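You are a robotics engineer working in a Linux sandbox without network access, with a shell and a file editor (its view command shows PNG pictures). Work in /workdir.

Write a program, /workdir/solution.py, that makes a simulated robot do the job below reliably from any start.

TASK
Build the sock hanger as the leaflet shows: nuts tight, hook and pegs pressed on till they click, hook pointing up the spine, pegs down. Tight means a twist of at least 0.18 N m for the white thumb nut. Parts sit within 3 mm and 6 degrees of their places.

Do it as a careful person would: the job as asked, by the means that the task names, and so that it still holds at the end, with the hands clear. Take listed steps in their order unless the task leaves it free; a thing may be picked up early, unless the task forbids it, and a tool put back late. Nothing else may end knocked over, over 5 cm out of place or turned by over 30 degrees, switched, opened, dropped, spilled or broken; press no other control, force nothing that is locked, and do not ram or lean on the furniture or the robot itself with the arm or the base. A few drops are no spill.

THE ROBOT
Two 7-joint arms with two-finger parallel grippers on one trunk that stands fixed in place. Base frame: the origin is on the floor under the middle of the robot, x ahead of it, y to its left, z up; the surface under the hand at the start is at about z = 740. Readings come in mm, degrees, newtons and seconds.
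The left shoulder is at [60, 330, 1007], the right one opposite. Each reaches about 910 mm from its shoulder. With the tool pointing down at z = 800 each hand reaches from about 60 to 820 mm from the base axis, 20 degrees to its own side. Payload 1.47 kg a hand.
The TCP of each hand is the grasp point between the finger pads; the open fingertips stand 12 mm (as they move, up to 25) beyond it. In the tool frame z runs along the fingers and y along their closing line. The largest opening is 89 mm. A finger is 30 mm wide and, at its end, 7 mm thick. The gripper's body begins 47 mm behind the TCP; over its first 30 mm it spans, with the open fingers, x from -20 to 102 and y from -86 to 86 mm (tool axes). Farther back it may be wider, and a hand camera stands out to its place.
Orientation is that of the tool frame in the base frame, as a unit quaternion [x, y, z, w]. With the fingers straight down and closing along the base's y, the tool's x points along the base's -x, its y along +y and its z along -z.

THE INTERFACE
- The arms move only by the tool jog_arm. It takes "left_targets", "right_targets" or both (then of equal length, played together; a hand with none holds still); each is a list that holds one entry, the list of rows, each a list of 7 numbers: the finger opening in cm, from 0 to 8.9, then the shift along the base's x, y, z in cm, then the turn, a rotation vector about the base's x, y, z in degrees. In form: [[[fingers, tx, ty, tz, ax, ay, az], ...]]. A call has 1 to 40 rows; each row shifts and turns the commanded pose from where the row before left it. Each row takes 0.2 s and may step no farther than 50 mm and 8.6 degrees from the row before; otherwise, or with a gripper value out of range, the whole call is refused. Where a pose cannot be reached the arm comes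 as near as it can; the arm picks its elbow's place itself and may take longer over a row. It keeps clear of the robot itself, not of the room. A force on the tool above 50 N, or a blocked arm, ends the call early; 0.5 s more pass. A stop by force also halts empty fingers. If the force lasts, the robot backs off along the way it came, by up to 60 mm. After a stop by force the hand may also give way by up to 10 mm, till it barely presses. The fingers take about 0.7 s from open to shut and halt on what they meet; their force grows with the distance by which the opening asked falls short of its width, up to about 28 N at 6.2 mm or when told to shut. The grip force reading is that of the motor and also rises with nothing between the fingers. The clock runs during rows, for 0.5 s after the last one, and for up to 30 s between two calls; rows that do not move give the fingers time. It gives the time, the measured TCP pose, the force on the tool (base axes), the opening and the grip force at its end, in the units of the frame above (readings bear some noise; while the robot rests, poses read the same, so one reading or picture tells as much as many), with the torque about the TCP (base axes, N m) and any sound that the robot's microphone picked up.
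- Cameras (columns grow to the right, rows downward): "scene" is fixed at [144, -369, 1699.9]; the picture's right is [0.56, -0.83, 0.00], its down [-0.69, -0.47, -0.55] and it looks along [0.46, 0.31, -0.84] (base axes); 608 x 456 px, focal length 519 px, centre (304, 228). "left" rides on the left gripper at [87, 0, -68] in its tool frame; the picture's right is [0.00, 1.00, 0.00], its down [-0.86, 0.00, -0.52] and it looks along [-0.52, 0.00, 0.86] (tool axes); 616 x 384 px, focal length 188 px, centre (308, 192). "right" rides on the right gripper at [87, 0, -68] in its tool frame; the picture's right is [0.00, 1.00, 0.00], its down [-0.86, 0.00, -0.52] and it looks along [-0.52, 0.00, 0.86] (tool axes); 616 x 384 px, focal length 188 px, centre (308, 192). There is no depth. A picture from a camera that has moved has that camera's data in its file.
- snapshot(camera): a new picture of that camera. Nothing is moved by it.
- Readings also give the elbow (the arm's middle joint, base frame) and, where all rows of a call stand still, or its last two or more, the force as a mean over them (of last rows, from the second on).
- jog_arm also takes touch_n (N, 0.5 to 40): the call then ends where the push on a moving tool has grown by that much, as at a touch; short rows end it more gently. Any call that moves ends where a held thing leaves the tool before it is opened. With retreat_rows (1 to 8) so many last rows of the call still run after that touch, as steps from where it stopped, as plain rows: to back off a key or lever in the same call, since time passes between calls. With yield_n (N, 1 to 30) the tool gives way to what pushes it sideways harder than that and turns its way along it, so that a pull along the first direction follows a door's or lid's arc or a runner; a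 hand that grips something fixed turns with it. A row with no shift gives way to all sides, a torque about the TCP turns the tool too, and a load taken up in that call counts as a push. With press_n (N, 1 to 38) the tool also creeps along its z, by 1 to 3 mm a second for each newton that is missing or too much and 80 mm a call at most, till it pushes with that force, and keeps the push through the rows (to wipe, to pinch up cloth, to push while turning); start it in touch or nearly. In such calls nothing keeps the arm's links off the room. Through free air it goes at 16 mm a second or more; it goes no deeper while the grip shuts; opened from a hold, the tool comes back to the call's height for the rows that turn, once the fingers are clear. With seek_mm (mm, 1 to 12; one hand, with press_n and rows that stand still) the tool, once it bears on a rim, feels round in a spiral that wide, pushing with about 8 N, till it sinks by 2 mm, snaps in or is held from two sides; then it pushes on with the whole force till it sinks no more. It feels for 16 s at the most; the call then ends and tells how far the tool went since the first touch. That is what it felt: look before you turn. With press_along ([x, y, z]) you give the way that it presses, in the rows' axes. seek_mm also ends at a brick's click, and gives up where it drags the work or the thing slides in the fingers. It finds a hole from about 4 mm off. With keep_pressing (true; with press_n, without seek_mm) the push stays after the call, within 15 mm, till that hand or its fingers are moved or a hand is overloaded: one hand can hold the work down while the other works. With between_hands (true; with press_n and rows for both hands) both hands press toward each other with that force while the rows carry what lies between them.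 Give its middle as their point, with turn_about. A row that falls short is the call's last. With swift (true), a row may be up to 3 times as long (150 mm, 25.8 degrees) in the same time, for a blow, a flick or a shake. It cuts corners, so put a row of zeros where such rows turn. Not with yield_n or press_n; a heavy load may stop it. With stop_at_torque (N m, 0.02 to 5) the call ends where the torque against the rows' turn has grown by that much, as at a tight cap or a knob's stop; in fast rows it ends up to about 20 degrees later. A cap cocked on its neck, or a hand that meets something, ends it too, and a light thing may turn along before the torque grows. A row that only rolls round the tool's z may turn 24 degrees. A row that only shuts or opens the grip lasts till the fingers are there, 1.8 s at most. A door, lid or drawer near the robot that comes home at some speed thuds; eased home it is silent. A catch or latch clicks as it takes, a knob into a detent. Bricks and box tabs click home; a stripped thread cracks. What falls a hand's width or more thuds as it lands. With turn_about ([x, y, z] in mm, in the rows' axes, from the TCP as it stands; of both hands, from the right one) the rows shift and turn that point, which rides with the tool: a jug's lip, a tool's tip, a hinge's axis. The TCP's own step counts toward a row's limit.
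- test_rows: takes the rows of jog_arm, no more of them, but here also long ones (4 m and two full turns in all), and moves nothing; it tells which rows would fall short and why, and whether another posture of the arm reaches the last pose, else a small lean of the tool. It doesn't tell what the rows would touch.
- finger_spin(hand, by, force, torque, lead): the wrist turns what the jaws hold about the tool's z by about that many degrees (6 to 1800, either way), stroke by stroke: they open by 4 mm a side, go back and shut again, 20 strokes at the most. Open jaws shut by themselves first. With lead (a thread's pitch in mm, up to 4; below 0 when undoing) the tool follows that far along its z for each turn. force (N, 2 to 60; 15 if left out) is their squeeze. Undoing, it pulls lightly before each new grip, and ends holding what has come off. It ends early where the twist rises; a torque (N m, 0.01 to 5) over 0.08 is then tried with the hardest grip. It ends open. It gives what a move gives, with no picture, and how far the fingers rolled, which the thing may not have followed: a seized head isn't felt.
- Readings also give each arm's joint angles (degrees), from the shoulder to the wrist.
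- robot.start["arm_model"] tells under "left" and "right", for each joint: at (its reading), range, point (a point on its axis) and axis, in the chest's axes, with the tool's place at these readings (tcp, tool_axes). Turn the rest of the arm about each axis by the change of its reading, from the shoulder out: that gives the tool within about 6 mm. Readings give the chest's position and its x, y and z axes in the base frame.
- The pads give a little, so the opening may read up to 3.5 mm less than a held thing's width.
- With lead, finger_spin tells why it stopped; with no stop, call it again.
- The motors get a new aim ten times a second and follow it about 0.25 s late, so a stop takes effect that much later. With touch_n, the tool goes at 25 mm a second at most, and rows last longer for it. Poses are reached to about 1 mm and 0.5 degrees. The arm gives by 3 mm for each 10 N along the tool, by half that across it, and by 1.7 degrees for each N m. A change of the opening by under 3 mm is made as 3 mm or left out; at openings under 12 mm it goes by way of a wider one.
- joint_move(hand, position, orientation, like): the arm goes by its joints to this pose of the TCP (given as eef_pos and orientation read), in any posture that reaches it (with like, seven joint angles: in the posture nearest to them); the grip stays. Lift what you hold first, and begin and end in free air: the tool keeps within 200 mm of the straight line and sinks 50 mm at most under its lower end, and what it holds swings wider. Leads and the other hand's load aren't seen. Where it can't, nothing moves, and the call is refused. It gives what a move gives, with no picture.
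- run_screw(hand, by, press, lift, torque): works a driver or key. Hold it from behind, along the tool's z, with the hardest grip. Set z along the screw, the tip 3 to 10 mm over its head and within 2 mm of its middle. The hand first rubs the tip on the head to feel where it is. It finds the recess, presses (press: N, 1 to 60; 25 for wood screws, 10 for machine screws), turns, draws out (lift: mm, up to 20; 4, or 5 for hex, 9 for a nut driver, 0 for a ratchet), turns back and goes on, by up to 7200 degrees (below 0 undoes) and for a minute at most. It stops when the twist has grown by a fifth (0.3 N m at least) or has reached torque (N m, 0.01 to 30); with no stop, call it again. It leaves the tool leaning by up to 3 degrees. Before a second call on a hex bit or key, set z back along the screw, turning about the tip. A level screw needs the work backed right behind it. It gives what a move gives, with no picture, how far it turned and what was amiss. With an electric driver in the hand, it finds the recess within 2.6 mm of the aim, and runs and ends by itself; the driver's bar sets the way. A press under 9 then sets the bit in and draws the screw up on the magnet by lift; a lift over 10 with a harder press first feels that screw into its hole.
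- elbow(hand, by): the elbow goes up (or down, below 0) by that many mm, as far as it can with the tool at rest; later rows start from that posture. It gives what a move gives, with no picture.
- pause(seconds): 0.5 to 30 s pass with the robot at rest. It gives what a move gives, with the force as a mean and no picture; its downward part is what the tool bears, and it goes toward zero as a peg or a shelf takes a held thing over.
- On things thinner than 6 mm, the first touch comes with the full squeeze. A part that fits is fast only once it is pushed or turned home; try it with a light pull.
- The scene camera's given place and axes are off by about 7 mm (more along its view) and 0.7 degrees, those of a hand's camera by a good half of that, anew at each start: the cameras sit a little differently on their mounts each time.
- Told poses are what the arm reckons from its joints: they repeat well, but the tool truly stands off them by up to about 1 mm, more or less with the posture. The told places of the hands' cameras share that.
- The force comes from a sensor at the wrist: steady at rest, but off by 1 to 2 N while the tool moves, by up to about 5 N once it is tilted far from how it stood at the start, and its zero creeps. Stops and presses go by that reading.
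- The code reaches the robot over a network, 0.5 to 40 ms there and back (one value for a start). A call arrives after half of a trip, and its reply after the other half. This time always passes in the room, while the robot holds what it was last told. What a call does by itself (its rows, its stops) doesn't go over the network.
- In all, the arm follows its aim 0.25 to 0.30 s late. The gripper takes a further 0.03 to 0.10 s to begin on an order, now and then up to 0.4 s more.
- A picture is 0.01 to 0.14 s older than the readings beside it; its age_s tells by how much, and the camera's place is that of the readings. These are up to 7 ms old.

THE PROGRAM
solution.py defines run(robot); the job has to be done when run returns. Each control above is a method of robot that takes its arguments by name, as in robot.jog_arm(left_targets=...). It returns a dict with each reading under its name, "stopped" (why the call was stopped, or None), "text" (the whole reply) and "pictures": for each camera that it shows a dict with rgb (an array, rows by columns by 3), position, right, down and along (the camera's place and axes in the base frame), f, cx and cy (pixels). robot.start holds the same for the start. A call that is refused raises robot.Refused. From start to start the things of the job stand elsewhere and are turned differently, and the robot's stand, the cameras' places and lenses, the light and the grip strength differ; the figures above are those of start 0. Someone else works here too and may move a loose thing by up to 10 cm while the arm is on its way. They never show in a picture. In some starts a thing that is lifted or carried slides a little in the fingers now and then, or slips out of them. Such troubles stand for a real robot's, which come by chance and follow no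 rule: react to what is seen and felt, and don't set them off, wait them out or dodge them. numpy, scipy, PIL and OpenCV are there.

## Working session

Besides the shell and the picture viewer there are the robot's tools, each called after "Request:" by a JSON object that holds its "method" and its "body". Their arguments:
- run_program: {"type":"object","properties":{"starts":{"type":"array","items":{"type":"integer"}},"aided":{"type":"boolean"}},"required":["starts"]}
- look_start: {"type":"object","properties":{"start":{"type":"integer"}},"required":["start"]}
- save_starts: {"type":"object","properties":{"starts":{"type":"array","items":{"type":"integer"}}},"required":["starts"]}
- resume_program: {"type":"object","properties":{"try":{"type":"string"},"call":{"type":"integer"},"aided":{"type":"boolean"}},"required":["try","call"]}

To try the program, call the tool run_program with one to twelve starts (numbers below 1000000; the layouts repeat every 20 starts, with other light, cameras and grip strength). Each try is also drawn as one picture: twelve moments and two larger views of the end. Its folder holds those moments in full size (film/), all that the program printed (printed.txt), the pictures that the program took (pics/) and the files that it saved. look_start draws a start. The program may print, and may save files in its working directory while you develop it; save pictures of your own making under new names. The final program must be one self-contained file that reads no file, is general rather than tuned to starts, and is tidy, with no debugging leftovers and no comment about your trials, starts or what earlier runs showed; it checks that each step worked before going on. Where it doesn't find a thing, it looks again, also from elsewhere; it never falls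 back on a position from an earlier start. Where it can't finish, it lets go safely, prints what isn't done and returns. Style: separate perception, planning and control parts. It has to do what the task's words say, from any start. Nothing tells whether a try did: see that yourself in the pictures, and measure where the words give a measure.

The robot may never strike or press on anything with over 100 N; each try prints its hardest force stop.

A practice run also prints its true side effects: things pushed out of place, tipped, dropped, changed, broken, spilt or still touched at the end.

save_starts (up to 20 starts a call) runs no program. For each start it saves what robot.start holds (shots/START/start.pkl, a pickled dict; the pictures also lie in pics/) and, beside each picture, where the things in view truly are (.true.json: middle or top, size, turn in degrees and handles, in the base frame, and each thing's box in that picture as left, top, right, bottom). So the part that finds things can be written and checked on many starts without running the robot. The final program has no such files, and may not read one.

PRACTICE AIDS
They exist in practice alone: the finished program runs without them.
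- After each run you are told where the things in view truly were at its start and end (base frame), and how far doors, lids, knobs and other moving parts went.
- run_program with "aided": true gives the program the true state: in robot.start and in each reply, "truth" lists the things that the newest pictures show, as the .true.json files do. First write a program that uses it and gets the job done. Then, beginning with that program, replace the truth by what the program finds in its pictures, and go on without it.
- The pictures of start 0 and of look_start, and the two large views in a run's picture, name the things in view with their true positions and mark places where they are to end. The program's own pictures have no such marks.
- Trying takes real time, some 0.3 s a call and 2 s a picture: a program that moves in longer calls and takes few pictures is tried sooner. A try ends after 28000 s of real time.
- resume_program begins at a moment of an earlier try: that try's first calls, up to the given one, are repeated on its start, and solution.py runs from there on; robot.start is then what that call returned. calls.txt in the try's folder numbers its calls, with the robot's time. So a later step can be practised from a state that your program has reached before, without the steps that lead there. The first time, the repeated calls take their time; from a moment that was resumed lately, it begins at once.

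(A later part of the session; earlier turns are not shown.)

Request:
{"method": "run_program", "body": {"starts": [118,119,100,103,104,106,112,114,115,116,101,109], "aided": true}}

```text
start 118: the program ran to its end; ended at 2038 s after 962 calls; force stops 0; side effects: none; picture: runs/039_start118/film.png
truly, at the start (base frame, mm): white hanger spine middle [440.0, -6.0, 763.0], turned -8.0 degrees; short teal bar middle [523.0, 298.0, 757.0], turned -177.0 degrees; long teal bar middle [565.0, 232.0, 757.0], turned 0.0 degrees; white thumb nut middle [566.0, -22.0, 759.0], turned -22.0 degrees; pink hanger peg middle [705.0, -212.0, 756.0], turned 64.0 degrees; pink hanger peg middle [631.0, -306.0, 756.0], turned -91.0 degrees; pink hanger peg middle [571.0, -512.0, 746.0], turned 61.0 degrees; pink hanger peg middle [415.0, -344.0, 756.0], turned 21.0 degrees; white thumb nut middle [630.0, 24.0, 759.0], turned 33.0 degrees; pink hanger peg middle [499.0, -214.0, 756.0], turned 1.0 degrees; pink hanger peg middle [495.0, -440.0, 754.0], turned -4.0 degrees; pink hanger peg middle [665.0, -504.0, 746.0], turned -177.0 degrees; pink hanger peg middle [687.0, -397.0, 756.0], turned 106.0 degrees; pink hanger peg middle [391.0, -237.0, 751.0], turned 97.0 degrees; pink hanger peg middle [568.0, -254.0, 756.0], turned -56.0 degrees; white hanger hook middle [586.0, -117.0, 758.0], turned 68.0 degrees
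truly, at the end (base frame, mm): white hanger spine middle [557.0, 96.0, 764.0], turned -90.0 degrees; short teal bar middle [576.0, 97.0, 757.0], turned -90.0 degrees; long teal bar middle [489.0, 96.0, 757.0], turned -90.0 degrees; white thumb nut middle [583.0, 96.0, 773.0], turned -21.0 degrees; pink hanger peg middle [515.0, 125.0, 766.0], turned 52.0 degrees; pink hanger peg middle [542.0, 48.0, 756.0], turned -89.0 degrees; pink hanger peg middle [453.0, 12.0, 756.0], turned -91.0 degrees; pink hanger peg middle [542.0, -7.0, 756.0], turned -91.0 degrees; white thumb nut middle [495.0, 96.0, 773.0], turned 37.0 degrees; pink hanger peg middle [541.0, 201.0, 756.0], turned -90.0 degrees; pink hanger peg middle [453.0, 61.0, 756.0], turned -90.0 degrees; pink hanger peg middle [454.0, 230.0, 756.0], turned -89.0 degrees; pink hanger peg middle [454.0, 133.0, 756.0], turned -91.0 degrees; pink hanger peg middle [454.0, 182.0, 756.0], turned -90.0 degrees; pink hanger peg middle [541.0, 145.0, 756.0], turned -90.0 degrees; white hanger hook middle [658.0, 96.0, 758.0], turned -91.0 degrees
short bar: drill: dropped
peg 4 of the short bar: the right hand was stopped in row 5 (right hand): the held thing left the tool; the commanded pose is now the measured one
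peg 3 of the long bar: the right hand was stopped in row 3 (right hand): the held thing left the tool; the commanded pose is now the measured one
peg 4 of the long bar: drill: dropped
peg 6 of the long bar: no hand can get hold of the part
peg 6 of the long bar: no hand can get hold of the part
peg 6 of the long bar: drill: dropped
peg 6 of the long bar: no hand can get hold of the part
peg 6 of the long bar: no hand can get hold of the part
peg 6 of the long bar: no hand can get hold of the part
peg 6 of the long bar: no hand can get hold of the part
peg 6 of the long bar: no hand can get hold of the part
peg 6 of the long bar: no hand can get hold of the part
peg 6 of the long bar: no hand can get hold of the part
peg 6 of the long bar: no hand can get hold of the part
peg 6 of the long bar: no hand can get hold of the part
peg 6 of the long bar: no hand can get hold of the part
peg 6 of the long bar: no hand can get hold of the part
peg 6 of the long bar: no hand can get hold of the part
peg 6 of the long bar: no hand can get hold of the part
peg 6 of the long bar: no hand can get hold of the part
peg 6 of the long bar: no hand can get hold of the part
peg 6 of the long bar: no hand can get hold of the part
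peg 6 of the long bar: no hand can get hold of the part
Not done: peg 6 of the long bar
t 2037.5 cpu 364

start 119: the program ran to its end; ended at 670 s after 260 calls; force stops 0; side effects: none; picture: runs/039_start119/film.png
truly, at the start (base frame, mm): white hanger spine middle [736.0, 257.0, 763.0], turned 44.0 degrees; short teal bar middle [715.0, 507.0, 756.0], turned 25.0 degrees; long teal bar middle [625.0, 392.0, 757.0], turned -1.0 degrees; white thumb nut middle [521.0, 262.0, 759.0], turned 134.0 degrees; pink hanger peg middle [769.0, -68.0, 756.0], turned 24.0 degrees; pink hanger peg middle [721.0, -131.0, 756.0], turned -91.0 degrees; pink hanger peg middle [720.0, -183.0, 756.0], turned -91.0 degrees; pink hanger peg middle [618.0, -162.0, 756.0], turned 87.0 degrees; white thumb nut middle [456.0, 295.0, 751.0], turned -146.0 degrees; pink hanger peg middle [624.0, -77.0, 756.0], turned -91.0 degrees; pink hanger peg middle [608.0, -118.0, 756.0], turned 85.0 degrees; pink hanger peg middle [560.0, -359.0, 746.0], turned 26.0 degrees; pink hanger peg middle [633.0, -338.0, 746.0], turned 5.0 degrees; pink hanger peg middle [499.0, -70.0, 756.0], turned -95.0 degrees; pink hanger peg middle [517.0, -257.0, 756.0], turned 168.0 degrees; white hanger hook middle [553.0, 28.0, 758.0], turned -12.0 degrees
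truly, at the end (base frame, mm): white hanger spine middle [608.0, 1.0, 764.0], turned -91.0 degrees; short teal bar middle [627.0, 1.0, 757.0], turned -91.0 degrees; long teal bar middle [540.0, 2.0, 757.0], turned -90.0 degrees; white thumb nut middle [569.0, -29.0, 759.0], turned 69.0 degrees; pink hanger peg middle [769.0, -68.0, 756.0], turned 24.0 degrees; pink hanger peg middle [722.0, -131.0, 756.0], turned -91.0 degrees; pink hanger peg middle [721.0, -182.0, 756.0], turned -91.0 degrees; pink hanger peg middle [618.0, -162.0, 756.0], turned 87.0 degrees; white thumb nut middle [634.0, 1.0, 773.0], turned 172.0 degrees; pink hanger peg middle [629.0, -225.0, 756.0], turned -91.0 degrees; pink hanger peg middle [555.0, -211.0, 756.0], turned -148.0 degrees; pink hanger peg middle [560.0, -359.0, 746.0], turned 26.0 degrees; pink hanger peg middle [633.0, -338.0, 746.0], turned 5.0 degrees; pink hanger peg middle [704.0, -240.0, 756.0], turned -59.0 degrees; pink hanger peg middle [518.0, -257.0, 756.0], turned 168.0 degrees; white hanger hook middle [632.0, 179.0, 758.0], turned -46.0 degrees
nut of the short bar: drill: dropped
nut of the long bar: no hand can get hold of the part
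nut of the long bar: no hand can get hold of the part
hold := carrying_hold(self.scene, site)) is None:
                                                             ~~~~~~~~~~~~~^^^^^^^^^^^^^^^^^^
  File "solution.py", line 2420, in g
    _log('<' if enter else '=',name,'' if enter else _s(a),'->',_s(r),extra(r,*a) if extra else '')
                                                                ~~^^^
  File "solution.py", line 2401, in _s
    if isinstance(x,Hold): return f"<hold {x.hand} g{[g is x.grip for g in GRIPS[x.held.kind]].index(True)} {_s(x.stance)} c{x.cost:.1f} {'fits' if x.fits else 'relay'}>"
                                                     ~~~~~~~~~~~~~~~~~~~~~~~~~~~~~~~~~~~~~~~~~~~~~~~^^^^^^
ValueError: True is not in list

t 670.3 cpu 122

start 100: the program ran to its end; ended at 1650 s after 774 calls; force stops 0; side effects: none; picture: runs/039_start100/film.png
truly, at the start (base frame, mm): white hanger spine middle [680.0, 2.0, 763.0], turned -13.0 degrees; short teal bar middle [693.0, 455.0, 756.0], turned 148.0 degrees; long teal bar middle [653.0, 326.0, 757.0], turned -2.0 degrees; white thumb nut middle [679.0, 144.0, 759.0], turned 124.0 degrees; pink hanger peg middle [767.0, -69.0, 756.0], turned 58.0 degrees; pink hanger peg middle [627.0, -310.0, 756.0], turned 63.0 degrees; pink hanger peg middle [623.0, -400.0, 746.0], turned 80.0 degrees; pink hanger peg middle [734.0, -345.0, 746.0], turned 106.0 degrees; white thumb nut middle [537.0, 191.0, 759.0], turned -104.0 degrees; pink hanger peg middle [639.0, -121.0, 756.0], turned 84.0 degrees; pink hanger peg middle [743.0, -279.0, 756.0], turned -84.0 degrees; pink hanger peg middle [450.0, -156.0, 746.0], turned 8.0 degrees; pink hanger peg middle [545.0, -303.0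, 756.0], turned -30.0 degrees; pink hanger peg middle [524.0, -125.0, 756.0], turned -34.0 degrees; pink hanger peg middle [523.0, -218.0, 756.0], turned -54.0 degrees; white hanger hook middle [490.0, 125.0, 758.0], turned -79.0 degrees
truly, at the end (base frame, mm): white hanger spine middle [611.0, 12.0, 764.0], turned -89.0 degrees; short teal bar middle [631.0, 12.0, 757.0], turned -90.0 degrees; long teal bar middle [543.0, 11.0, 757.0], turned -89.0 degrees; white thumb nut middle [637.0, 12.0, 773.0], turned 77.0 degrees; pink hanger peg middle [508.0, -74.0, 756.0], turned -90.0 degrees; pink hanger peg middle [507.0, 95.0, 756.0], turned -89.0 degrees; pink hanger peg middle [507.0, 46.0, 756.0], turned -89.0 degrees; pink hanger peg middle [509.0, -124.0, 756.0], turned -89.0 degrees; white thumb nut middle [549.0, 11.0, 773.0], turned -102.0 degrees; pink hanger peg middle [596.0, 116.0, 756.0], turned -90.0 degrees; pink hanger peg middle [506.0, 144.0, 756.0], turned -89.0 degrees; pink hanger peg middle [508.0, -25.0, 756.0], turned -91.0 degrees; pink hanger peg middle [596.0, -92.0, 756.0], turned -91.0 degrees; pink hanger peg middle [596.0, -37.0, 756.0], turned -89.0 degrees; pink hanger peg middle [596.0, 60.0, 756.0], turned -90.0 degrees; black parts board middle [616.0, 58.0, 745.0], turned -90.0 degrees
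spine: drill: dropped
peg 2 of the short bar: drill: dropped
peg 4 of the long bar: drill: dropped
peg 4 of the long bar: the fingers did not close on the part
The sock hanger is built.
t 1650.4 cpu 167

start 103: the program ran to its end; ended at 2531 s after 1178 calls; force stops 0; side effects: none; picture: runs/039_start103/film.png
truly, at the start (base frame, mm): white hanger spine middle [622.0, -5.0, 763.0], turned 75.0 degrees; short teal bar middle [590.0, 442.0, 757.0], turned -147.0 degrees; long teal bar middle [565.0, 332.0, 757.0], turned 0.0 degrees; white thumb nut middle [389.0, 216.0, 749.0], turned -135.0 degrees; pink hanger peg middle [633.0, -116.0, 756.0], turned -105.0 degrees; pink hanger peg middle [451.0, -366.0, 746.0], turned -161.0 degrees; pink hanger peg middle [703.0, -151.0, 756.0], turned -166.0 degrees; pink hanger peg middle [591.0, -301.0, 756.0], turned -125.0 degrees; white thumb nut middle [512.0, 183.0, 759.0], turned 70.0 degrees; pink hanger peg middle [414.0, -122.0, 756.0], turned -10.0 degrees; pink hanger peg middle [468.0, -271.0, 756.0], turned -93.0 degrees; pink hanger peg middle [650.0, -241.0, 756.0], turned -96.0 degrees; pink hanger peg middle [421.0, -235.0, 756.0], turned 84.0 degrees; pink hanger peg middle [514.0, -129.0, 756.0], turned -100.0 degrees; pink hanger peg middle [700.0, -377.0, 746.0], turned -110.0 degrees; white hanger hook middle [662.0, 89.0, 758.0], turned -114.0 degrees
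truly, at the end (base frame, mm): white hanger spine middle [556.0, 36.0, 764.0], turned -92.0 degrees; short teal bar middle [575.0, 35.0, 757.0], turned -92.0 degrees; long teal bar middle [488.0, 39.0, 757.0], turned -92.0 degrees; white thumb nut middle [494.0, 38.0, 773.0], turned -64.0 degrees; pink hanger peg middle [539.0, -12.0, 756.0], turned -92.0 degrees; pink hanger peg middle [537.0, 115.0, 758.0], turned 150.0 degrees; pink hanger peg middle [542.0, 84.0, 756.0], turned -91.0 degrees; pink hanger peg middle [537.0, -68.0, 756.0], turned -92.0 degrees; white thumb nut middle [582.0, 35.0, 773.0], turned 12.0 degrees; pink hanger peg middle [450.0, -45.0, 756.0], turned -92.0 degrees; pink hanger peg middle [459.0, 175.0, 756.0], turned -94.0 degrees; pink hanger peg middle [559.0, 10.0, 767.0], turned 15.0 degrees; pink hanger peg middle [452.0, 4.0, 756.0], turned -92.0 degrees; pink hanger peg middle [544.0, 141.0, 756.0], turned -94.0 degrees; pink hanger peg middle [454.0, 76.0, 756.0], turned -91.0 degrees; white hanger hook middle [657.0, 32.0, 758.0], turned -92.0 degrees
eg 1 of the short bar: drill: dropped
peg 4 of the short bar: drill: dropped
peg 2 of the long bar: drill: dropped
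peg 2 of the long bar: drill: dropped
peg 2 of the long bar: no hand can get hold of the part
peg 2 of the long bar: no hand can get hold of the part
peg 2 of the long bar: no hand can get hold of the part
peg 2 of the long bar: no hand can get hold of the part
peg 2 of the long bar: no hand can get hold of the part
peg 2 of the long bar: no hand can get hold of the part
peg 2 of the long bar: no hand can get hold of the part
peg 2 of the long bar: no hand can get hold of the part
peg 4 of the long bar: the right hand was stopped in row 11 (right hand): the held thing left the tool; the commanded pose is now the measured one
peg 6 of the long bar: no hand can get hold of the part
peg 6 of the long bar: no hand can get hold of the part
peg 6 of the long bar: no hand can get hold of the part
peg 6 of the long bar: no hand can get hold of the part
peg 6 of the long bar: no hand can get hold of the part
peg 6 of the long bar: no hand can get hold of the part
peg 6 of the long bar: no hand can get hold of the part
peg 6 of the long bar: no hand can get hold of the part
peg 6 of the long bar: no hand can get hold of the part
peg 6 of the long bar: no hand can get hold of the part
peg 2 of the long bar: no hand can get hold of the part
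peg 2 of the long bar: no hand can get hold of the part
peg 2 of the long bar: no hand can get hold of the part
peg 2 of the long bar: no hand can get hold of the part
peg 2 of the long bar: no hand can get hold of the part
peg 2 of the long bar: no hand can get hold of the part
peg 2 of the long bar: no hand can get hold of the part
peg 2 of the long bar: no hand can get hold of the part
peg 2 of the long bar: no hand can get hold of the part
peg 2 of the long bar: no hand can get hold of the part
peg 6 of the long bar: no hand can get hold of the part
peg 6 of the long bar: no hand can get hold of the part
peg 6 of the long bar: no hand can get hold of the part
peg 6 of the long bar: no hand can get hold of the part
peg 6 of the long bar: no hand can get hold of the part
peg 6 of the long bar: no hand can get hold of the part
peg 6 of the long bar: no hand can get hold of the part
peg 6 of the long bar: no hand can get hold of the part
peg 6 of the long bar: no hand can get hold of the part
peg 6 of the long bar: no hand can get hold of the part
Not done: peg 2 of the long bar, peg 6 of the long bar
t 2530.6 cpu 736

start 104: the program ran to its end; ended at 1774 s after 837 calls; force stops 0; side effects: none; picture: runs/039_start104/film.png
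truly, at the start (base frame, mm): white hanger spine middle [597.0, 296.0, 763.0], turned -28.0 degrees; short teal bar middle [522.0, 524.0, 757.0], turned 10.0 degrees; long teal bar middle [613.0, 432.0, 757.0], turned 1.0 degrees; white thumb nut middle [514.0, 84.0, 759.0], turned 128.0 degrees; pink hanger peg middle [802.0, -119.0, 750.0], turned 78.0 degrees; pink hanger peg middle [536.0, -239.0, 754.0], turned -2.0 degrees; pink hanger peg middle [723.0, -78.0, 756.0], turned -8.0 degrees; pink hanger peg middle [727.0, -192.0, 756.0], turned -89.0 degrees; white thumb nut middle [730.0, 149.0, 759.0], turned -119.0 degrees; pink hanger peg middle [645.0, -19.0, 756.0], turned -69.0 degrees; pink hanger peg middle [566.0, -133.0, 756.0], turned -12.0 degrees; pink hanger peg middle [726.0, -288.0, 746.0], turned 107.0 degrees; pink hanger peg middle [468.0, -162.0, 756.0], turned 100.0 degrees; pink hanger peg middle [504.0, -29.0, 756.0], turned -82.0 degrees; pink hanger peg middle [634.0, -209.0, 756.0], turned 12.0 degrees; white hanger hook middle [746.0, 266.0, 758.0], turned -120.0 degrees
truly, at the end (base frame, mm): white hanger spine middle [605.0, -2.0, 764.0], turned -85.0 degrees; short teal bar middle [625.0, -1.0, 757.0], turned -85.0 degrees; long teal bar middle [537.0, -8.0, 757.0], turned -86.0 degrees; white thumb nut middle [543.0, -8.0, 773.0], turned 24.0 degrees; pink hanger peg middle [505.0, -46.0, 756.0], turned -87.0 degrees; pink hanger peg middle [500.0, 24.0, 756.0], turned -84.0 degrees; pink hanger peg middle [599.0, -108.0, 756.0], turned -85.0 degrees; pink hanger peg middle [594.0, -52.0, 756.0], turned -86.0 degrees; white thumb nut middle [631.0, 0.0, 773.0], turned -82.0 degrees; pink hanger peg middle [581.0, 100.0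, 756.0], turned -86.0 degrees; pink hanger peg middle [586.0, 44.0, 756.0], turned -84.0 degrees; pink hanger peg middle [493.0, 123.0, 756.0], turned -86.0 degrees; pink hanger peg middle [496.0, 74.0, 756.0], turned -86.0 degrees; pink hanger peg middle [508.0, -96.0, 756.0], turned -86.0 degrees; pink hanger peg middle [511.0, -145.0, 756.0], turned -85.0 degrees; black parts board middle [618.0, 158.0, 745.0], turned -89.0 degrees
spine: drill: dropped
short bar: the left hand was stopped in row 14 (left hand): the held thing left the tool; the commanded pose is now the measured one
peg 3 of the short bar: drill: dropped
peg 4 of the short bar: drill: dropped
peg 1 of the long bar: drill: dropped
peg 2 of the long bar: drill: dropped
peg 4 of the long bar: drill: dropped
peg 6 of the long bar: drill: dropped
The sock hanger is built.
t 1774.0 cpu 198

start 106: the program ran to its end; ended at 4037 s after 2583 calls; force stops 0; side effects: none; picture: runs/039_start106/film.png
truly, at the start (base frame, mm): white hanger spine middle [678.0, 151.0, 763.0], turned 26.0 degrees; short teal bar middle [613.0, 419.0, 757.0], turned -24.0 degrees; long teal bar middle [436.0, 252.0, 755.0], turned 94.0 degrees; white thumb nut middle [543.0, 136.0, 759.0], turned 130.0 degrees; pink hanger peg middle [766.0, -63.0, 756.0], turned 104.0 degrees; pink hanger peg middle [720.0, -204.0, 756.0], turned -173.0 degrees; pink hanger peg middle [701.0, -417.0, 746.0], turned -65.0 degrees; pink hanger peg middle [496.0, -394.0, 746.0], turned -94.0 degrees; white thumb nut middle [702.0, 312.0, 759.0], turned -107.0 degrees; pink hanger peg middle [568.0, -119.0, 756.0], turned 9.0 degrees; pink hanger peg middle [486.0, -246.0, 756.0], turned 177.0 degrees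; pink hanger peg middle [539.0, -277.0, 756.0], turned -13.0 degrees; pink hanger peg middle [616.0, -273.0, 756.0], turned 89.0 degrees; pink hanger peg middle [458.0, -119.0, 755.0], turned -116.0 degrees; pink hanger peg middle [647.0, -142.0, 756.0], turned -63.0 degrees; white hanger hook middle [553.0, -28.0, 758.0], turned 79.0 degrees
truly, at the end (base frame, mm): white hanger spine middle [596.0, 16.0, 764.0], turned -87.0 degrees; short teal bar middle [616.0, 17.0, 757.0], turned -87.0 degrees; long teal bar middle [528.0, 12.0, 757.0], turned -87.0 degrees; white thumb nut middle [622.0, 17.0, 773.0], turned -50.0 degrees; pink hanger peg middle [495.0, -27.0, 756.0], turned -86.0 degrees; pink hanger peg middle [488.0, 95.0, 756.0], turned -87.0 degrees; pink hanger peg middle [485.0, 143.0, 756.0], turned -87.0 degrees; white thumb nut middle [534.0, 12.0, 773.0], turned 143.0 degrees; pink hanger peg middle [579.0, 63.0, 756.0], turned -88.0 degrees; pink hanger peg middle [587.0, -88.0, 756.0], turned -89.0 degrees; pink hanger peg middle [584.0, -33.0, 756.0], turned -87.0 degrees; pink hanger peg middle [490.0, 46.0, 756.0], turned -88.0 degrees; pink hanger peg middle [497.0, -75.0, 756.0], turned -88.0 degrees; pink hanger peg middle [576.0, 119.0, 756.0], turned -87.0 degrees; white hanger hook middle [697.0, 21.0, 758.0], turned -87.0 degrees; black parts board middle [616.0, 58.0, 745.0], turned -90.0 degrees
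spine: the left hand was stopped in row 3 (left hand): the held thing left the tool; the commanded pose is now the measured one
spine: drill: dropped
long bar: the fingers did not close on the part
nut of the short bar: drill: dropped
nut of the short bar: drill: dropped
nut of the long bar: the left hand was stopped in row 3 (left hand): the held thing left the tool; the commanded pose is now the measured one
nut of the long bar: the left hand was stopped in row 5 (left hand): the held thing left the tool; the commanded pose is now the measured one
hook: drill: dropped
peg 1 of the short bar: the right hand was stopped in row 5 (right hand): the held thing left the tool; the commanded pose is now the measured one
peg 3 of the short bar: drill: dropped
peg 1 of the long bar: the part has shifted in the fingers
peg 3 of the long bar: drill: dropped
peg 6 of the long bar: the part is nowhere to be seen
peg 6 of the long bar: the part is nowhere to be seen
peg 6 of the long bar: the part is nowhere to be seen
peg 6 of the long bar: the part is nowhere to be seen
peg 6 of the long bar: the part is nowhere to be seen
peg 6 of the long bar: the part is nowhere to be seen
peg 6 of the long bar: the part is nowhere to be seen
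peg 6 of the long bar: the part is nowhere to be seen
peg 6 of the long bar: the part is nowhere to be seen
peg 6 of the long bar: the part is nowhere to be seen
peg 6 of the long bar: the part is nowhere to be seen
peg 6 of the long bar: the part is nowhere to be seen
peg 6 of the long bar: the part is nowhere to be seen
peg 6 of the long bar: the part is nowhere to be seen
peg 6 of the long bar: the part is nowhere to be seen
peg 6 of the long bar: the part is nowhere to be seen
peg 6 of the long bar: the part is nowhere to be seen
peg 6 of the long bar: the part is nowhere to be seen
peg 6 of the long bar: the part is nowhere to be seen
peg 6 of the long bar: the part is nowhere to be seen
Not done: peg 6 of the long bar
t 4037.1 cpu 501

start 112: the program ran to its end; ended at 2887 s after 1265 calls; force stops 0; side effects: none; picture: runs/039_start112/film.png
truly, at the start (base frame, mm): white hanger spine middle [610.0, -45.0, 763.0], turned 81.0 degrees; short teal bar middle [504.0, 453.0, 756.0], turned 34.0 degrees; long teal bar middle [565.0, 332.0, 757.0], turned 0.0 degrees; white thumb nut middle [566.0, 243.0, 759.0], turned -16.0 degrees; pink hanger peg middle [742.0, -171.0, 751.0], turned -95.0 degrees; pink hanger peg middle [430.0, -289.0, 756.0], turned -119.0 degrees; pink hanger peg middle [597.0, -395.0, 746.0], turned 129.0 degrees; pink hanger peg middle [563.0, -232.0, 756.0], turned -14.0 degrees; white thumb nut middle [644.0, 15.0, 759.0], turned 136.0 degrees; pink hanger peg middle [554.0, -118.0, 756.0], turned -134.0 degrees; pink hanger peg middle [666.0, -225.0, 756.0], turned -171.0 degrees; pink hanger peg middle [672.0, -351.0, 750.0], turned 43.0 degrees; pink hanger peg middle [524.0, -346.0, 751.0],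 turned -145.0 degrees; pink hanger peg middle [473.0, -137.0, 756.0], turned -90.0 degrees; pink hanger peg middle [398.0, -232.0, 752.0], turned 108.0 degrees; white hanger hook middle [585.0, 138.0, 758.0], turned 3.0 degrees
truly, at the end (base frame, mm): white hanger spine middle [548.0, -47.0, 764.0], turned -91.0 degrees; short teal bar middle [569.0, -48.0, 757.0], turned -91.0 degrees; long teal bar middle [480.0, -46.0, 757.0], turned -91.0 degrees; white thumb nut middle [486.0, -46.0, 773.0], turned -95.0 degrees; pink hanger peg middle [448.0, 88.0, 756.0], turned -92.0 degrees; pink hanger peg middle [520.0, -18.0, 762.0], turned -2.0 degrees; pink hanger peg middle [447.0, 38.0, 756.0], turned -88.0 degrees; pink hanger peg middle [533.0, -94.0, 756.0], turned -93.0 degrees; white thumb nut middle [574.0, -48.0, 773.0], turned 125.0 degrees; pink hanger peg middle [534.0, 56.0, 756.0], turned -90.0 degrees; pink hanger peg middle [534.0, 1.0, 756.0], turned -91.0 degrees; pink hanger peg middle [673.0, -352.0, 750.0], turned 43.0 degrees; pink hanger peg middle [443.0, -131.0, 756.0], turned -91.0 degrees; pink hanger peg middle [532.0, -151.0, 756.0], turned -91.0 degrees; pink hanger peg middle [444.0, -81.0, 756.0], turned -92.0 degrees; white hanger hook middle [649.0, -49.0, 758.0], turned -90.0 degrees
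 pose is now the measured one
hook: drill: dropped
peg 2 of the short bar: the part has shifted in the fingers
peg 3 of the short bar: drill: dropped
peg 1 of the long bar: drill: dropped
peg 3 of the long bar: no hand can get hold of the part
peg 3 of the long bar: no hand can get hold of the part
peg 3 of the long bar: no hand can get hold of the part
peg 3 of the long bar: no hand can get hold of the part
peg 3 of the long bar: no hand can get hold of the part
peg 3 of the long bar: no hand can get hold of the part
peg 3 of the long bar: no hand can get hold of the part
peg 3 of the long bar: no hand can get hold of the part
peg 3 of the long bar: no hand can get hold of the part
peg 3 of the long bar: no hand can get hold of the part
peg 6 of the long bar: no hand can get hold of the part
peg 6 of the long bar: no hand can get hold of the part
peg 6 of the long bar: no hand can get hold of the part
peg 6 of the long bar: no hand can get hold of the part
peg 6 of the long bar: no hand can get hold of the part
peg 6 of the long bar: no hand can get hold of the part
peg 6 of the long bar: no hand can get hold of the part
peg 6 of the long bar: no hand can get hold of the part
peg 6 of the long bar: no hand can get hold of the part
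peg 6 of the long bar: no hand can get hold of the part
peg 3 of the long bar: no hand can get hold of the part
peg 3 of the long bar: no hand can get hold of the part
peg 3 of the long bar: no hand can get hold of the part
peg 3 of the long bar: no hand can get hold of the part
peg 3 of the long bar: no hand can get hold of the part
peg 3 of the long bar: no hand can get hold of the part
peg 3 of the long bar: no hand can get hold of the part
peg 3 of the long bar: no hand can get hold of the part
peg 3 of the long bar: no hand can get hold of the part
peg 3 of the long bar: no hand can get hold of the part
peg 6 of the long bar: no hand can get hold of the part
peg 6 of the long bar: no hand can get hold of the part
peg 6 of the long bar: no hand can get hold of the part
peg 6 of the long bar: no hand can get hold of the part
peg 6 of the long bar: no hand can get hold of the part
peg 6 of the long bar: no hand can get hold of the part
peg 6 of the long bar: no hand can get hold of the part
peg 6 of the long bar: no hand can get hold of the part
peg 6 of the long bar: no hand can get hold of the part
peg 6 of the long bar: no hand can get hold of the part
Not done: peg 3 of the long bar, peg 6 of the long bar
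t 2886.9 cpu 858

start 114: the program ran to its end; ended at 2017 s after 952 calls; force stops 0; side effects: none; picture: runs/039_start114/film.png
truly, at the start (base frame, mm): white hanger spine middle [605.0, 182.0, 763.0], turned 1.0 degrees; short teal bar middle [543.0, 434.0, 757.0], turned 12.0 degrees; long teal bar middle [465.0, 332.0, 757.0], turned 0.0 degrees; white thumb nut middle [315.0, 276.0, 759.0], turned 31.0 degrees; pink hanger peg middle [698.0, -282.0, 746.0], turned 43.0 degrees; pink hanger peg middle [372.0, -321.0, 756.0], turned -34.0 degrees; pink hanger peg middle [602.0, -387.0, 746.0], turned 107.0 degrees; pink hanger peg middle [600.0, -296.0, 756.0], turned 147.0 degrees; white thumb nut middle [365.0, 212.0, 759.0], turned 36.0 degrees; pink hanger peg middle [313.0, -127.0, 756.0], turned -176.0 degrees; pink hanger peg middle [297.0, -304.0, 748.0], turned -90.0 degrees; pink hanger peg middle [464.0, -190.0, 756.0], turned -92.0 degrees; pink hanger peg middle [369.0, -243.0, 756.0], turned -35.0 degrees; pink hanger peg middle [483.0, -120.0, 756.0], turned 149.0 degrees; pink hanger peg middle [452.0, -405.0, 746.0], turned 39.0 degrees; white hanger hook middle [468.0, 174.0, 758.0], turned 63.0 degrees
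truly, at the end (base frame, mm): white hanger spine middle [454.0, -3.0, 764.0], turned -90.0 degrees; short teal bar middle [474.0, -3.0, 757.0], turned -90.0 degrees; long teal bar middle [386.0, -2.0, 757.0], turned -91.0 degrees; white thumb nut middle [392.0, -3.0, 773.0], turned -75.0 degrees; pink hanger peg middle [353.0, 83.0, 756.0], turned -91.0 degrees; pink hanger peg middle [354.0, 132.0, 756.0], turned -90.0 degrees; pink hanger peg middle [352.0, 34.0, 756.0], turned -91.0 degrees; pink hanger peg middle [438.0, -106.0, 756.0], turned -92.0 degrees; white thumb nut middle [480.0, -3.0, 773.0], turned -103.0 degrees; pink hanger peg middle [350.0, -38.0, 756.0], turned -90.0 degrees; pink hanger peg middle [349.0, -136.0, 756.0], turned -91.0 degrees; pink hanger peg middle [439.0, 46.0, 756.0], turned -92.0 degrees; pink hanger peg middle [439.0, -51.0, 756.0], turned -90.0 degrees; pink hanger peg middle [440.0, 101.0, 756.0], turned -90.0 degrees; pink hanger peg middle [349.0, -86.0, 756.0], turned -92.0 degrees; white hanger hook middle [555.0, -3.0, 758.0], turned -89.0 degrees
short bar: drill: dropped
short bar: the right hand was stopped in row 3 (right hand): the held thing left the tool; the commanded pose is now the measured one
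long bar: drill: dropped
long bar: the fingers met something on their way down
nut of the short bar: drill: dropped
hook: drill: dropped
hook: the fingers met something on their way down
peg 2 of the short bar: drill: dropped
peg 3 of the long bar: the right hand was stopped in row 2 (right hand): the held thing left the tool; the commanded pose is now the measured one
peg 3 of the long bar: the part has shifted in the fingers
peg 6 of the long bar: the right hand was stopped in row 5 (right hand): the held thing left the tool; the commanded pose is now the measured one
The sock hanger is built.
t 2017.1 cpu 248

start 115: the program ran to its end; ended at 1927 s after 766 calls; force stops 0; side effects: none; picture: runs/039_start115/film.png
truly, at the start (base frame, mm): white hanger spine middle [666.0, 134.0, 763.0], turned -114.0 degrees; short teal bar middle [538.0, 541.0, 757.0], turned -20.0 degrees; long teal bar middle [565.0, 432.0, 757.0], turned 0.0 degrees; white thumb nut middle [414.0, 91.0, 759.0], turned -166.0 degrees; pink hanger peg middle [729.0, 17.0, 752.0], turned -14.0 degrees; pink hanger peg middle [669.0, -89.0, 756.0], turned -90.0 degrees; pink hanger peg middle [517.0, -248.0, 746.0], turned -82.0 degrees; pink hanger peg middle [671.0, -248.0, 751.0], turned -38.0 degrees; white thumb nut middle [639.0, 239.0, 759.0], turned -94.0 degrees; pink hanger peg middle [571.0, -37.0, 756.0], turned -90.0 degrees; pink hanger peg middle [436.0, -178.0, 756.0], turned -167.0 degrees; pink hanger peg middle [397.0, -105.0, 748.0], turned -103.0 degrees; pink hanger peg middle [661.0, -157.0, 756.0], turned -19.0 degrees; pink hanger peg middle [480.0, -21.0, 756.0], turned 14.0 degrees; pink hanger peg middle [578.0, -232.0, 756.0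], turned -26.0 degrees; white hanger hook middle [429.0, 256.0, 758.0], turned 122.0 degrees
truly, at the end (base frame, mm): white hanger spine middle [576.0, 60.0, 763.0], turned 91.0 degrees; short teal bar middle [603.0, 60.0, 757.0], turned -89.0 degrees; long teal bar middle [503.0, 60.0, 757.0], turned -89.0 degrees; white thumb nut middle [603.0, 65.0, 773.0], turned 3.0 degrees; pink hanger peg middle [730.0, 17.0, 746.0], turned -8.0 degrees; pink hanger peg middle [670.0, -89.0, 756.0], turned -90.0 degrees; pink hanger peg middle [517.0, -248.0, 746.0], turned -82.0 degrees; pink hanger peg middle [672.0, -249.0, 751.0], turned -41.0 degrees; white thumb nut middle [600.0, 59.0, 791.0], turned -153.0 degrees; pink hanger peg middle [661.0, 135.0, 756.0], turned -121.0 degrees; pink hanger peg middle [437.0, -178.0, 756.0], turned -167.0 degrees; pink hanger peg middle [397.0, -105.0, 748.0], turned -103.0 degrees; pink hanger peg middle [663.0, -156.0, 756.0], turned -19.0 degrees; pink hanger peg middle [557.0, 194.0, 756.0], turned -29.0 degrees; pink hanger peg middle [580.0, -236.0, 755.0], turned -31.0 degrees; white hanger hook middle [429.0, 256.0, 758.0], turned 122.0 degrees
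spine: something lies under the part
spine: the left hand was stopped in row 10 (left hand): the held thing left the tool; the commanded pose is now the measured one
spine: drill: dropped
short bar: drill: dropped
long bar: drill: dropped
nut of the short bar: the nut does not come tight
nut of the short bar: the part does not lie right in its seat
nut of the short bar: drill: dropped
nut of the short bar: the part does not lie right in its seat
nut of the short bar: no part gets to the seat
nut of the short bar: no part gets to the seat
nut of the short bar: no part gets to the seat
nut of the short bar: no part gets to the seat
nut of the short bar: no part gets to the seat
nut of the short bar: no part gets to the seat
Not done: nut of the short bar, nut of the long bar, hook, peg 1 of the short bar, peg 2 of the short bar, peg 3 of the short bar, peg 4 of the short bar, peg 1 of the long bar, peg 2 of the long bar, peg 3 of the long bar, peg 4 of the long bar, peg 5 of the long bar, peg 6 of the long bar
t 1926.9 cpu 690

start 116: the program ran to its end; ended at 1786 s after 810 calls; force stops 0; side effects: none; picture: runs/039_start116/film.png
truly, at the start (base frame, mm): white hanger spine middle [570.0, -148.0, 763.0], turned 66.0 degrees; short teal bar middle [581.0, 307.0, 757.0], turned 0.0 degrees; long teal bar middle [581.0, 242.0, 757.0], turned 0.0 degrees; white thumb nut middle [601.0, 11.0, 759.0], turned -72.0 degrees; pink hanger peg middle [680.0, -228.0, 756.0], turned -90.0 degrees; pink hanger peg middle [601.0, -412.0, 756.0], turned -8.0 degrees; pink hanger peg middle [488.0, -378.0, 756.0], turned -99.0 degrees; pink hanger peg middle [499.0, -439.0, 748.0], turned 27.0 degrees; white thumb nut middle [488.0, 18.0,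 759.0], turned -118.0 degrees; pink hanger peg middle [582.0, -227.0, 756.0], turned -90.0 degrees; pink hanger peg middle [564.0, -401.0, 756.0], turned -1.0 degrees; pink hanger peg middle [661.0, -494.0, 746.0], turned -152.0 degrees; pink hanger peg middle [487.0, -338.0, 756.0], turned -93.0 degrees; pink hanger peg middle [484.0, -226.0, 756.0], turned -90.0 degrees; pink hanger peg middle [696.0, -380.0, 756.0], turned 96.0 degrees; white hanger hook middle [654.0, 130.0, 758.0], turned 166.0 degrees
truly, at the end (base frame, mm): white hanger spine middle [565.0, -1.0, 764.0], turned -91.0 degrees; short teal bar middle [586.0, -1.0, 757.0], turned -90.0 degrees; long teal bar middle [497.0, 1.0, 757.0], turned -91.0 degrees; white thumb nut middle [591.0, -1.0, 773.0], turned 130.0 degrees; pink hanger peg middle [551.0, 102.0, 756.0], turned -88.0 degrees; pink hanger peg middle [463.0, 38.0, 756.0], turned -92.0 degrees; pink hanger peg middle [465.0, 136.0, 756.0], turned -92.0 degrees; pink hanger peg middle [459.0, -133.0, 756.0], turned -90.0 degrees; white thumb nut middle [503.0, 0.0, 773.0], turned -13.0 degrees; pink hanger peg middle [550.0, -104.0, 756.0], turned -92.0 degrees; pink hanger peg middle [464.0, 87.0, 756.0], turned -93.0 degrees; pink hanger peg middle [461.0, -36.0, 756.0], turned -87.0 degrees; pink hanger peg middle [551.0, 49.0, 756.0], turned -93.0 degrees; pink hanger peg middle [550.0, -48.0, 756.0], turned -91.0 degrees; pink hanger peg middle [460.0, -84.0, 756.0], turned -89.0 degrees; white hanger hook middle [667.0, 0.0, 758.0], turned -88.0 degrees
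spine: drill: dropped
short bar: the left hand was stopped in row 5 (left hand): the held thing left the tool; the commanded pose is now the measured one
long bar: drill: dropped
nut of the long bar: the left hand was stopped in row 5 (left hand): the held thing left the tool; the commanded pose is now the measured one
peg 1 of the short bar: drill: dropped
peg 2 of the short bar: drill: dropped
peg 5 of the long bar: the right hand was stopped in row 3 (right hand): the held thing left the tool; the commanded pose is now the measured one
The sock hanger is built.
t 1786.4 cpu 196

start 101: the program ran to its end; ended at 1989 s after 944 calls; force stops 0; side effects: none; picture: runs/039_start101/film.png
truly, at the start (base frame, mm): white hanger spine middle [608.0, 177.0, 763.0], turned -32.0 degrees; short teal bar middle [569.0, 458.0, 757.0], turned -63.0 degrees; long teal bar middle [706.0, 282.0, 757.0], turned 92.0 degrees; white thumb nut middle [519.0, 298.0, 759.0], turned 25.0 degrees; pink hanger peg middle [732.0, -73.0, 746.0], turned -177.0 degrees; pink hanger peg middle [669.0, -89.0, 756.0], turned -90.0 degrees; pink hanger peg middle [669.0, -141.0, 756.0], turned -90.0 degrees; pink hanger peg middle [655.0, -241.0, 752.0], turned 107.0 degrees; white thumb nut middle [437.0, 235.0, 759.0], turned -102.0 degrees; pink hanger peg middle [554.0, -16.0, 756.0], turned 73.0 degrees; pink hanger peg middle [563.0, -100.0, 756.0], turned 93.0 degrees; pink hanger peg middle [525.0, -169.0, 756.0], turned 8.0 degrees; pink hanger peg middle [499.0, -286.0, 746.0], turned 123.0 degrees; pink hanger peg middle [473.0, -37.0, 756.0], turned -90.0 degrees; pink hanger peg middle [390.0, -145.0, 748.0], turned -74.0 degrees; white hanger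 hook middle [466.0, 100.0, 758.0], turned 119.0 degrees
truly, at the end (base frame, mm): white hanger spine middle [580.0, 97.0, 764.0], turned -90.0 degrees; short teal bar middle [600.0, 98.0, 757.0], turned -90.0 degrees; long teal bar middle [512.0, 97.0, 757.0], turned -90.0 degrees; white thumb nut middle [518.0, 98.0, 773.0], turned -88.0 degrees; pink hanger peg middle [477.0, 61.0, 756.0], turned -88.0 degrees; pink hanger peg middle [565.0, 146.0, 756.0], turned -91.0 degrees; pink hanger peg middle [646.0, -54.0, 756.0], turned 123.0 degrees; white thumb nut middle [606.0, 97.0, 773.0], turned -171.0 degrees; pink hanger peg middle [477.0, 133.0, 756.0], turned -89.0 degrees; pink hanger peg middle [476.0, 12.0, 756.0], turned -90.0 degrees; pink hanger peg middle [565.0, -6.0, 756.0], turned -90.0 degrees; pink hanger peg middle [565.0, 50.0, 756.0], turned -91.0 degrees; white hanger hook middle [681.0, 96.0, 758.0], turned -91.0 degrees; black parts board middle [566.0, 158.0, 745.0], turned -90.0 degrees; sock hanger leaflet middle [898.0, 95.0, 873.0], turned -86.0 degrees
spine: the left hand was stopped in row 9 (left hand): the held thing left the tool; the commanded pose is now the measured one
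spine: drill: dropped
spine: the fingers met something on their way down
short bar: drill: dropped
long bar: the left hand was stopped in row 26 (left hand): the held thing left the tool; the commanded pose is now the measured one
long bar: no hand can get hold of the part
long bar: drill: dropped
long bar: the fingers met something on their way down
hook: the left hand was stopped in row 3 (left hand): the held thing left the tool; the commanded pose is now the measured one
peg 1 of the short bar: drill: dropped
peg 4 of the short bar: drill: dropped
peg 2 of the long bar: the part looks different from each side
peg 2 of the long bar: the right hand was stopped in row 3 (right hand): the held thing left the tool; the commanded pose is now the measured one
peg 6 of the long bar: drill: dropped
peg 6 of the long bar: the left hand falls short
peg 6 of the long bar: the left hand falls short
peg 6 of the long bar: the left hand falls short
peg 6 of the long bar: the left hand falls short
peg 6 of the long bar: the left hand falls short
peg 6 of the long bar: the left hand falls short
peg 6 of the long bar: the left hand falls short
peg 6 of the long bar: the left hand falls short
peg 6 of the long bar: the left hand falls short
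peg 6 of the long bar: the left hand falls short
peg 6 of the long bar: the left hand falls short
peg 6 of the long bar: the left hand falls short
peg 6 of the long bar: the left hand falls short
peg 6 of the long bar: the left hand falls short
peg 6 of the long bar: the left hand falls short
peg 6 of the long bar: the left hand falls short
peg 6 of the long bar: the left hand falls short
peg 6 of the long bar: the left hand falls short
peg 6 of the long bar: the left hand falls short
hands: the left hand falls short
hands: the left hand falls short
hands: the left hand falls short
hands: the left hand falls short
hands: the left hand falls short
hands: the left hand falls short
hands: the left hand falls short
hands: the left hand falls short
hands: the left hand falls short
hands: the left hand falls short
Not done: peg 6 of the long bar
t 1989.2 cpu 310

start 109: the program ran to its end; ended at 1788 s after 839 calls; force stops 0; side effects: none; picture: runs/039_start109/film.png
truly, at the start (base frame, mm): white hanger spine middle [534.0, 98.0, 763.0], turned 119.0 degrees; short teal bar middle [619.0, 484.0, 757.0], turned 174.0 degrees; long teal bar middle [608.0, 375.0, 757.0], turned 1.0 degrees; white thumb nut middle [594.0, 247.0, 759.0], turned 141.0 degrees; pink hanger peg middle [862.0, -142.0, 746.0], turned 149.0 degrees; pink hanger peg middle [607.0, -309.0, 748.0], turned 0.0 degrees; pink hanger peg middle [647.0, -103.0, 756.0], turned 0.0 degrees; pink hanger peg middle [623.0, -197.0, 756.0], turned 54.0 degrees; white thumb nut middle [603.0, 299.0, 759.0], turned -85.0 degrees; pink hanger peg middle [586.0, -80.0, 756.0], turned -2.0 degrees; pink hanger peg middle [537.0, -204.0, 756.0], turned 34.0 degrees; pink hanger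 peg middle [435.0, -177.0, 748.0], turned -54.0 degrees; pink hanger peg middle [712.0, -263.0, 756.0], turned -50.0 degrees; pink hanger peg middle [527.0, -69.0, 756.0], turned -55.0 degrees; pink hanger peg middle [526.0, -290.0, 756.0], turned -160.0 degrees; white hanger hook middle [723.0, 149.0, 758.0], turned 66.0 degrees
truly, at the end (base frame, mm): white hanger spine middle [598.0, -2.0, 764.0], turned -91.0 degrees; short teal bar middle [618.0, -2.0, 757.0], turned -91.0 degrees; long teal bar middle [530.0, -1.0, 757.0], turned -91.0 degrees; white thumb nut middle [624.0, -3.0, 773.0], turned 118.0 degrees; pink hanger peg middle [494.0, -36.0, 756.0], turned -91.0 degrees; pink hanger peg middle [497.0, 85.0, 756.0], turned -90.0 degrees; pink hanger peg middle [584.0, 102.0, 756.0], turned -91.0 degrees; pink hanger peg middle [581.0, -106.0, 756.0], turned -91.0 degrees; white thumb nut middle [536.0, -1.0, 773.0], turned 105.0 degrees; pink hanger peg middle [492.0, -134.0, 756.0], turned -92.0 degrees; pink hanger peg middle [583.0, 46.0, 756.0], turned -91.0 degrees; pink hanger peg middle [496.0, 36.0, 756.0], turned -92.0 degrees; pink hanger peg middle [499.0, 134.0, 756.0], turned -91.0 degrees; pink hanger peg middle [582.0, -50.0, 756.0], turned -91.0 degrees; pink hanger peg middle [493.0, -85.0, 756.0], turned -91.0 degrees; white hanger hook middle [699.0, -5.0, 758.0], turned -91.0 degrees
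nut of the long bar: drill: dropped
hook: drill: dropped
peg 1 of the short bar: drill: dropped
peg 3 of the short bar: drill: dropped
peg 1 of the long bar: drill: dropped
peg 2 of the long bar: drill: dropped
peg 3 of the long bar: the part looks different from each side
peg 5 of the long bar: the part looks different from each side
peg 5 of the long bar: the part looks different from each side
The sock hanger is built.
t 1787.5 cpu 214
```

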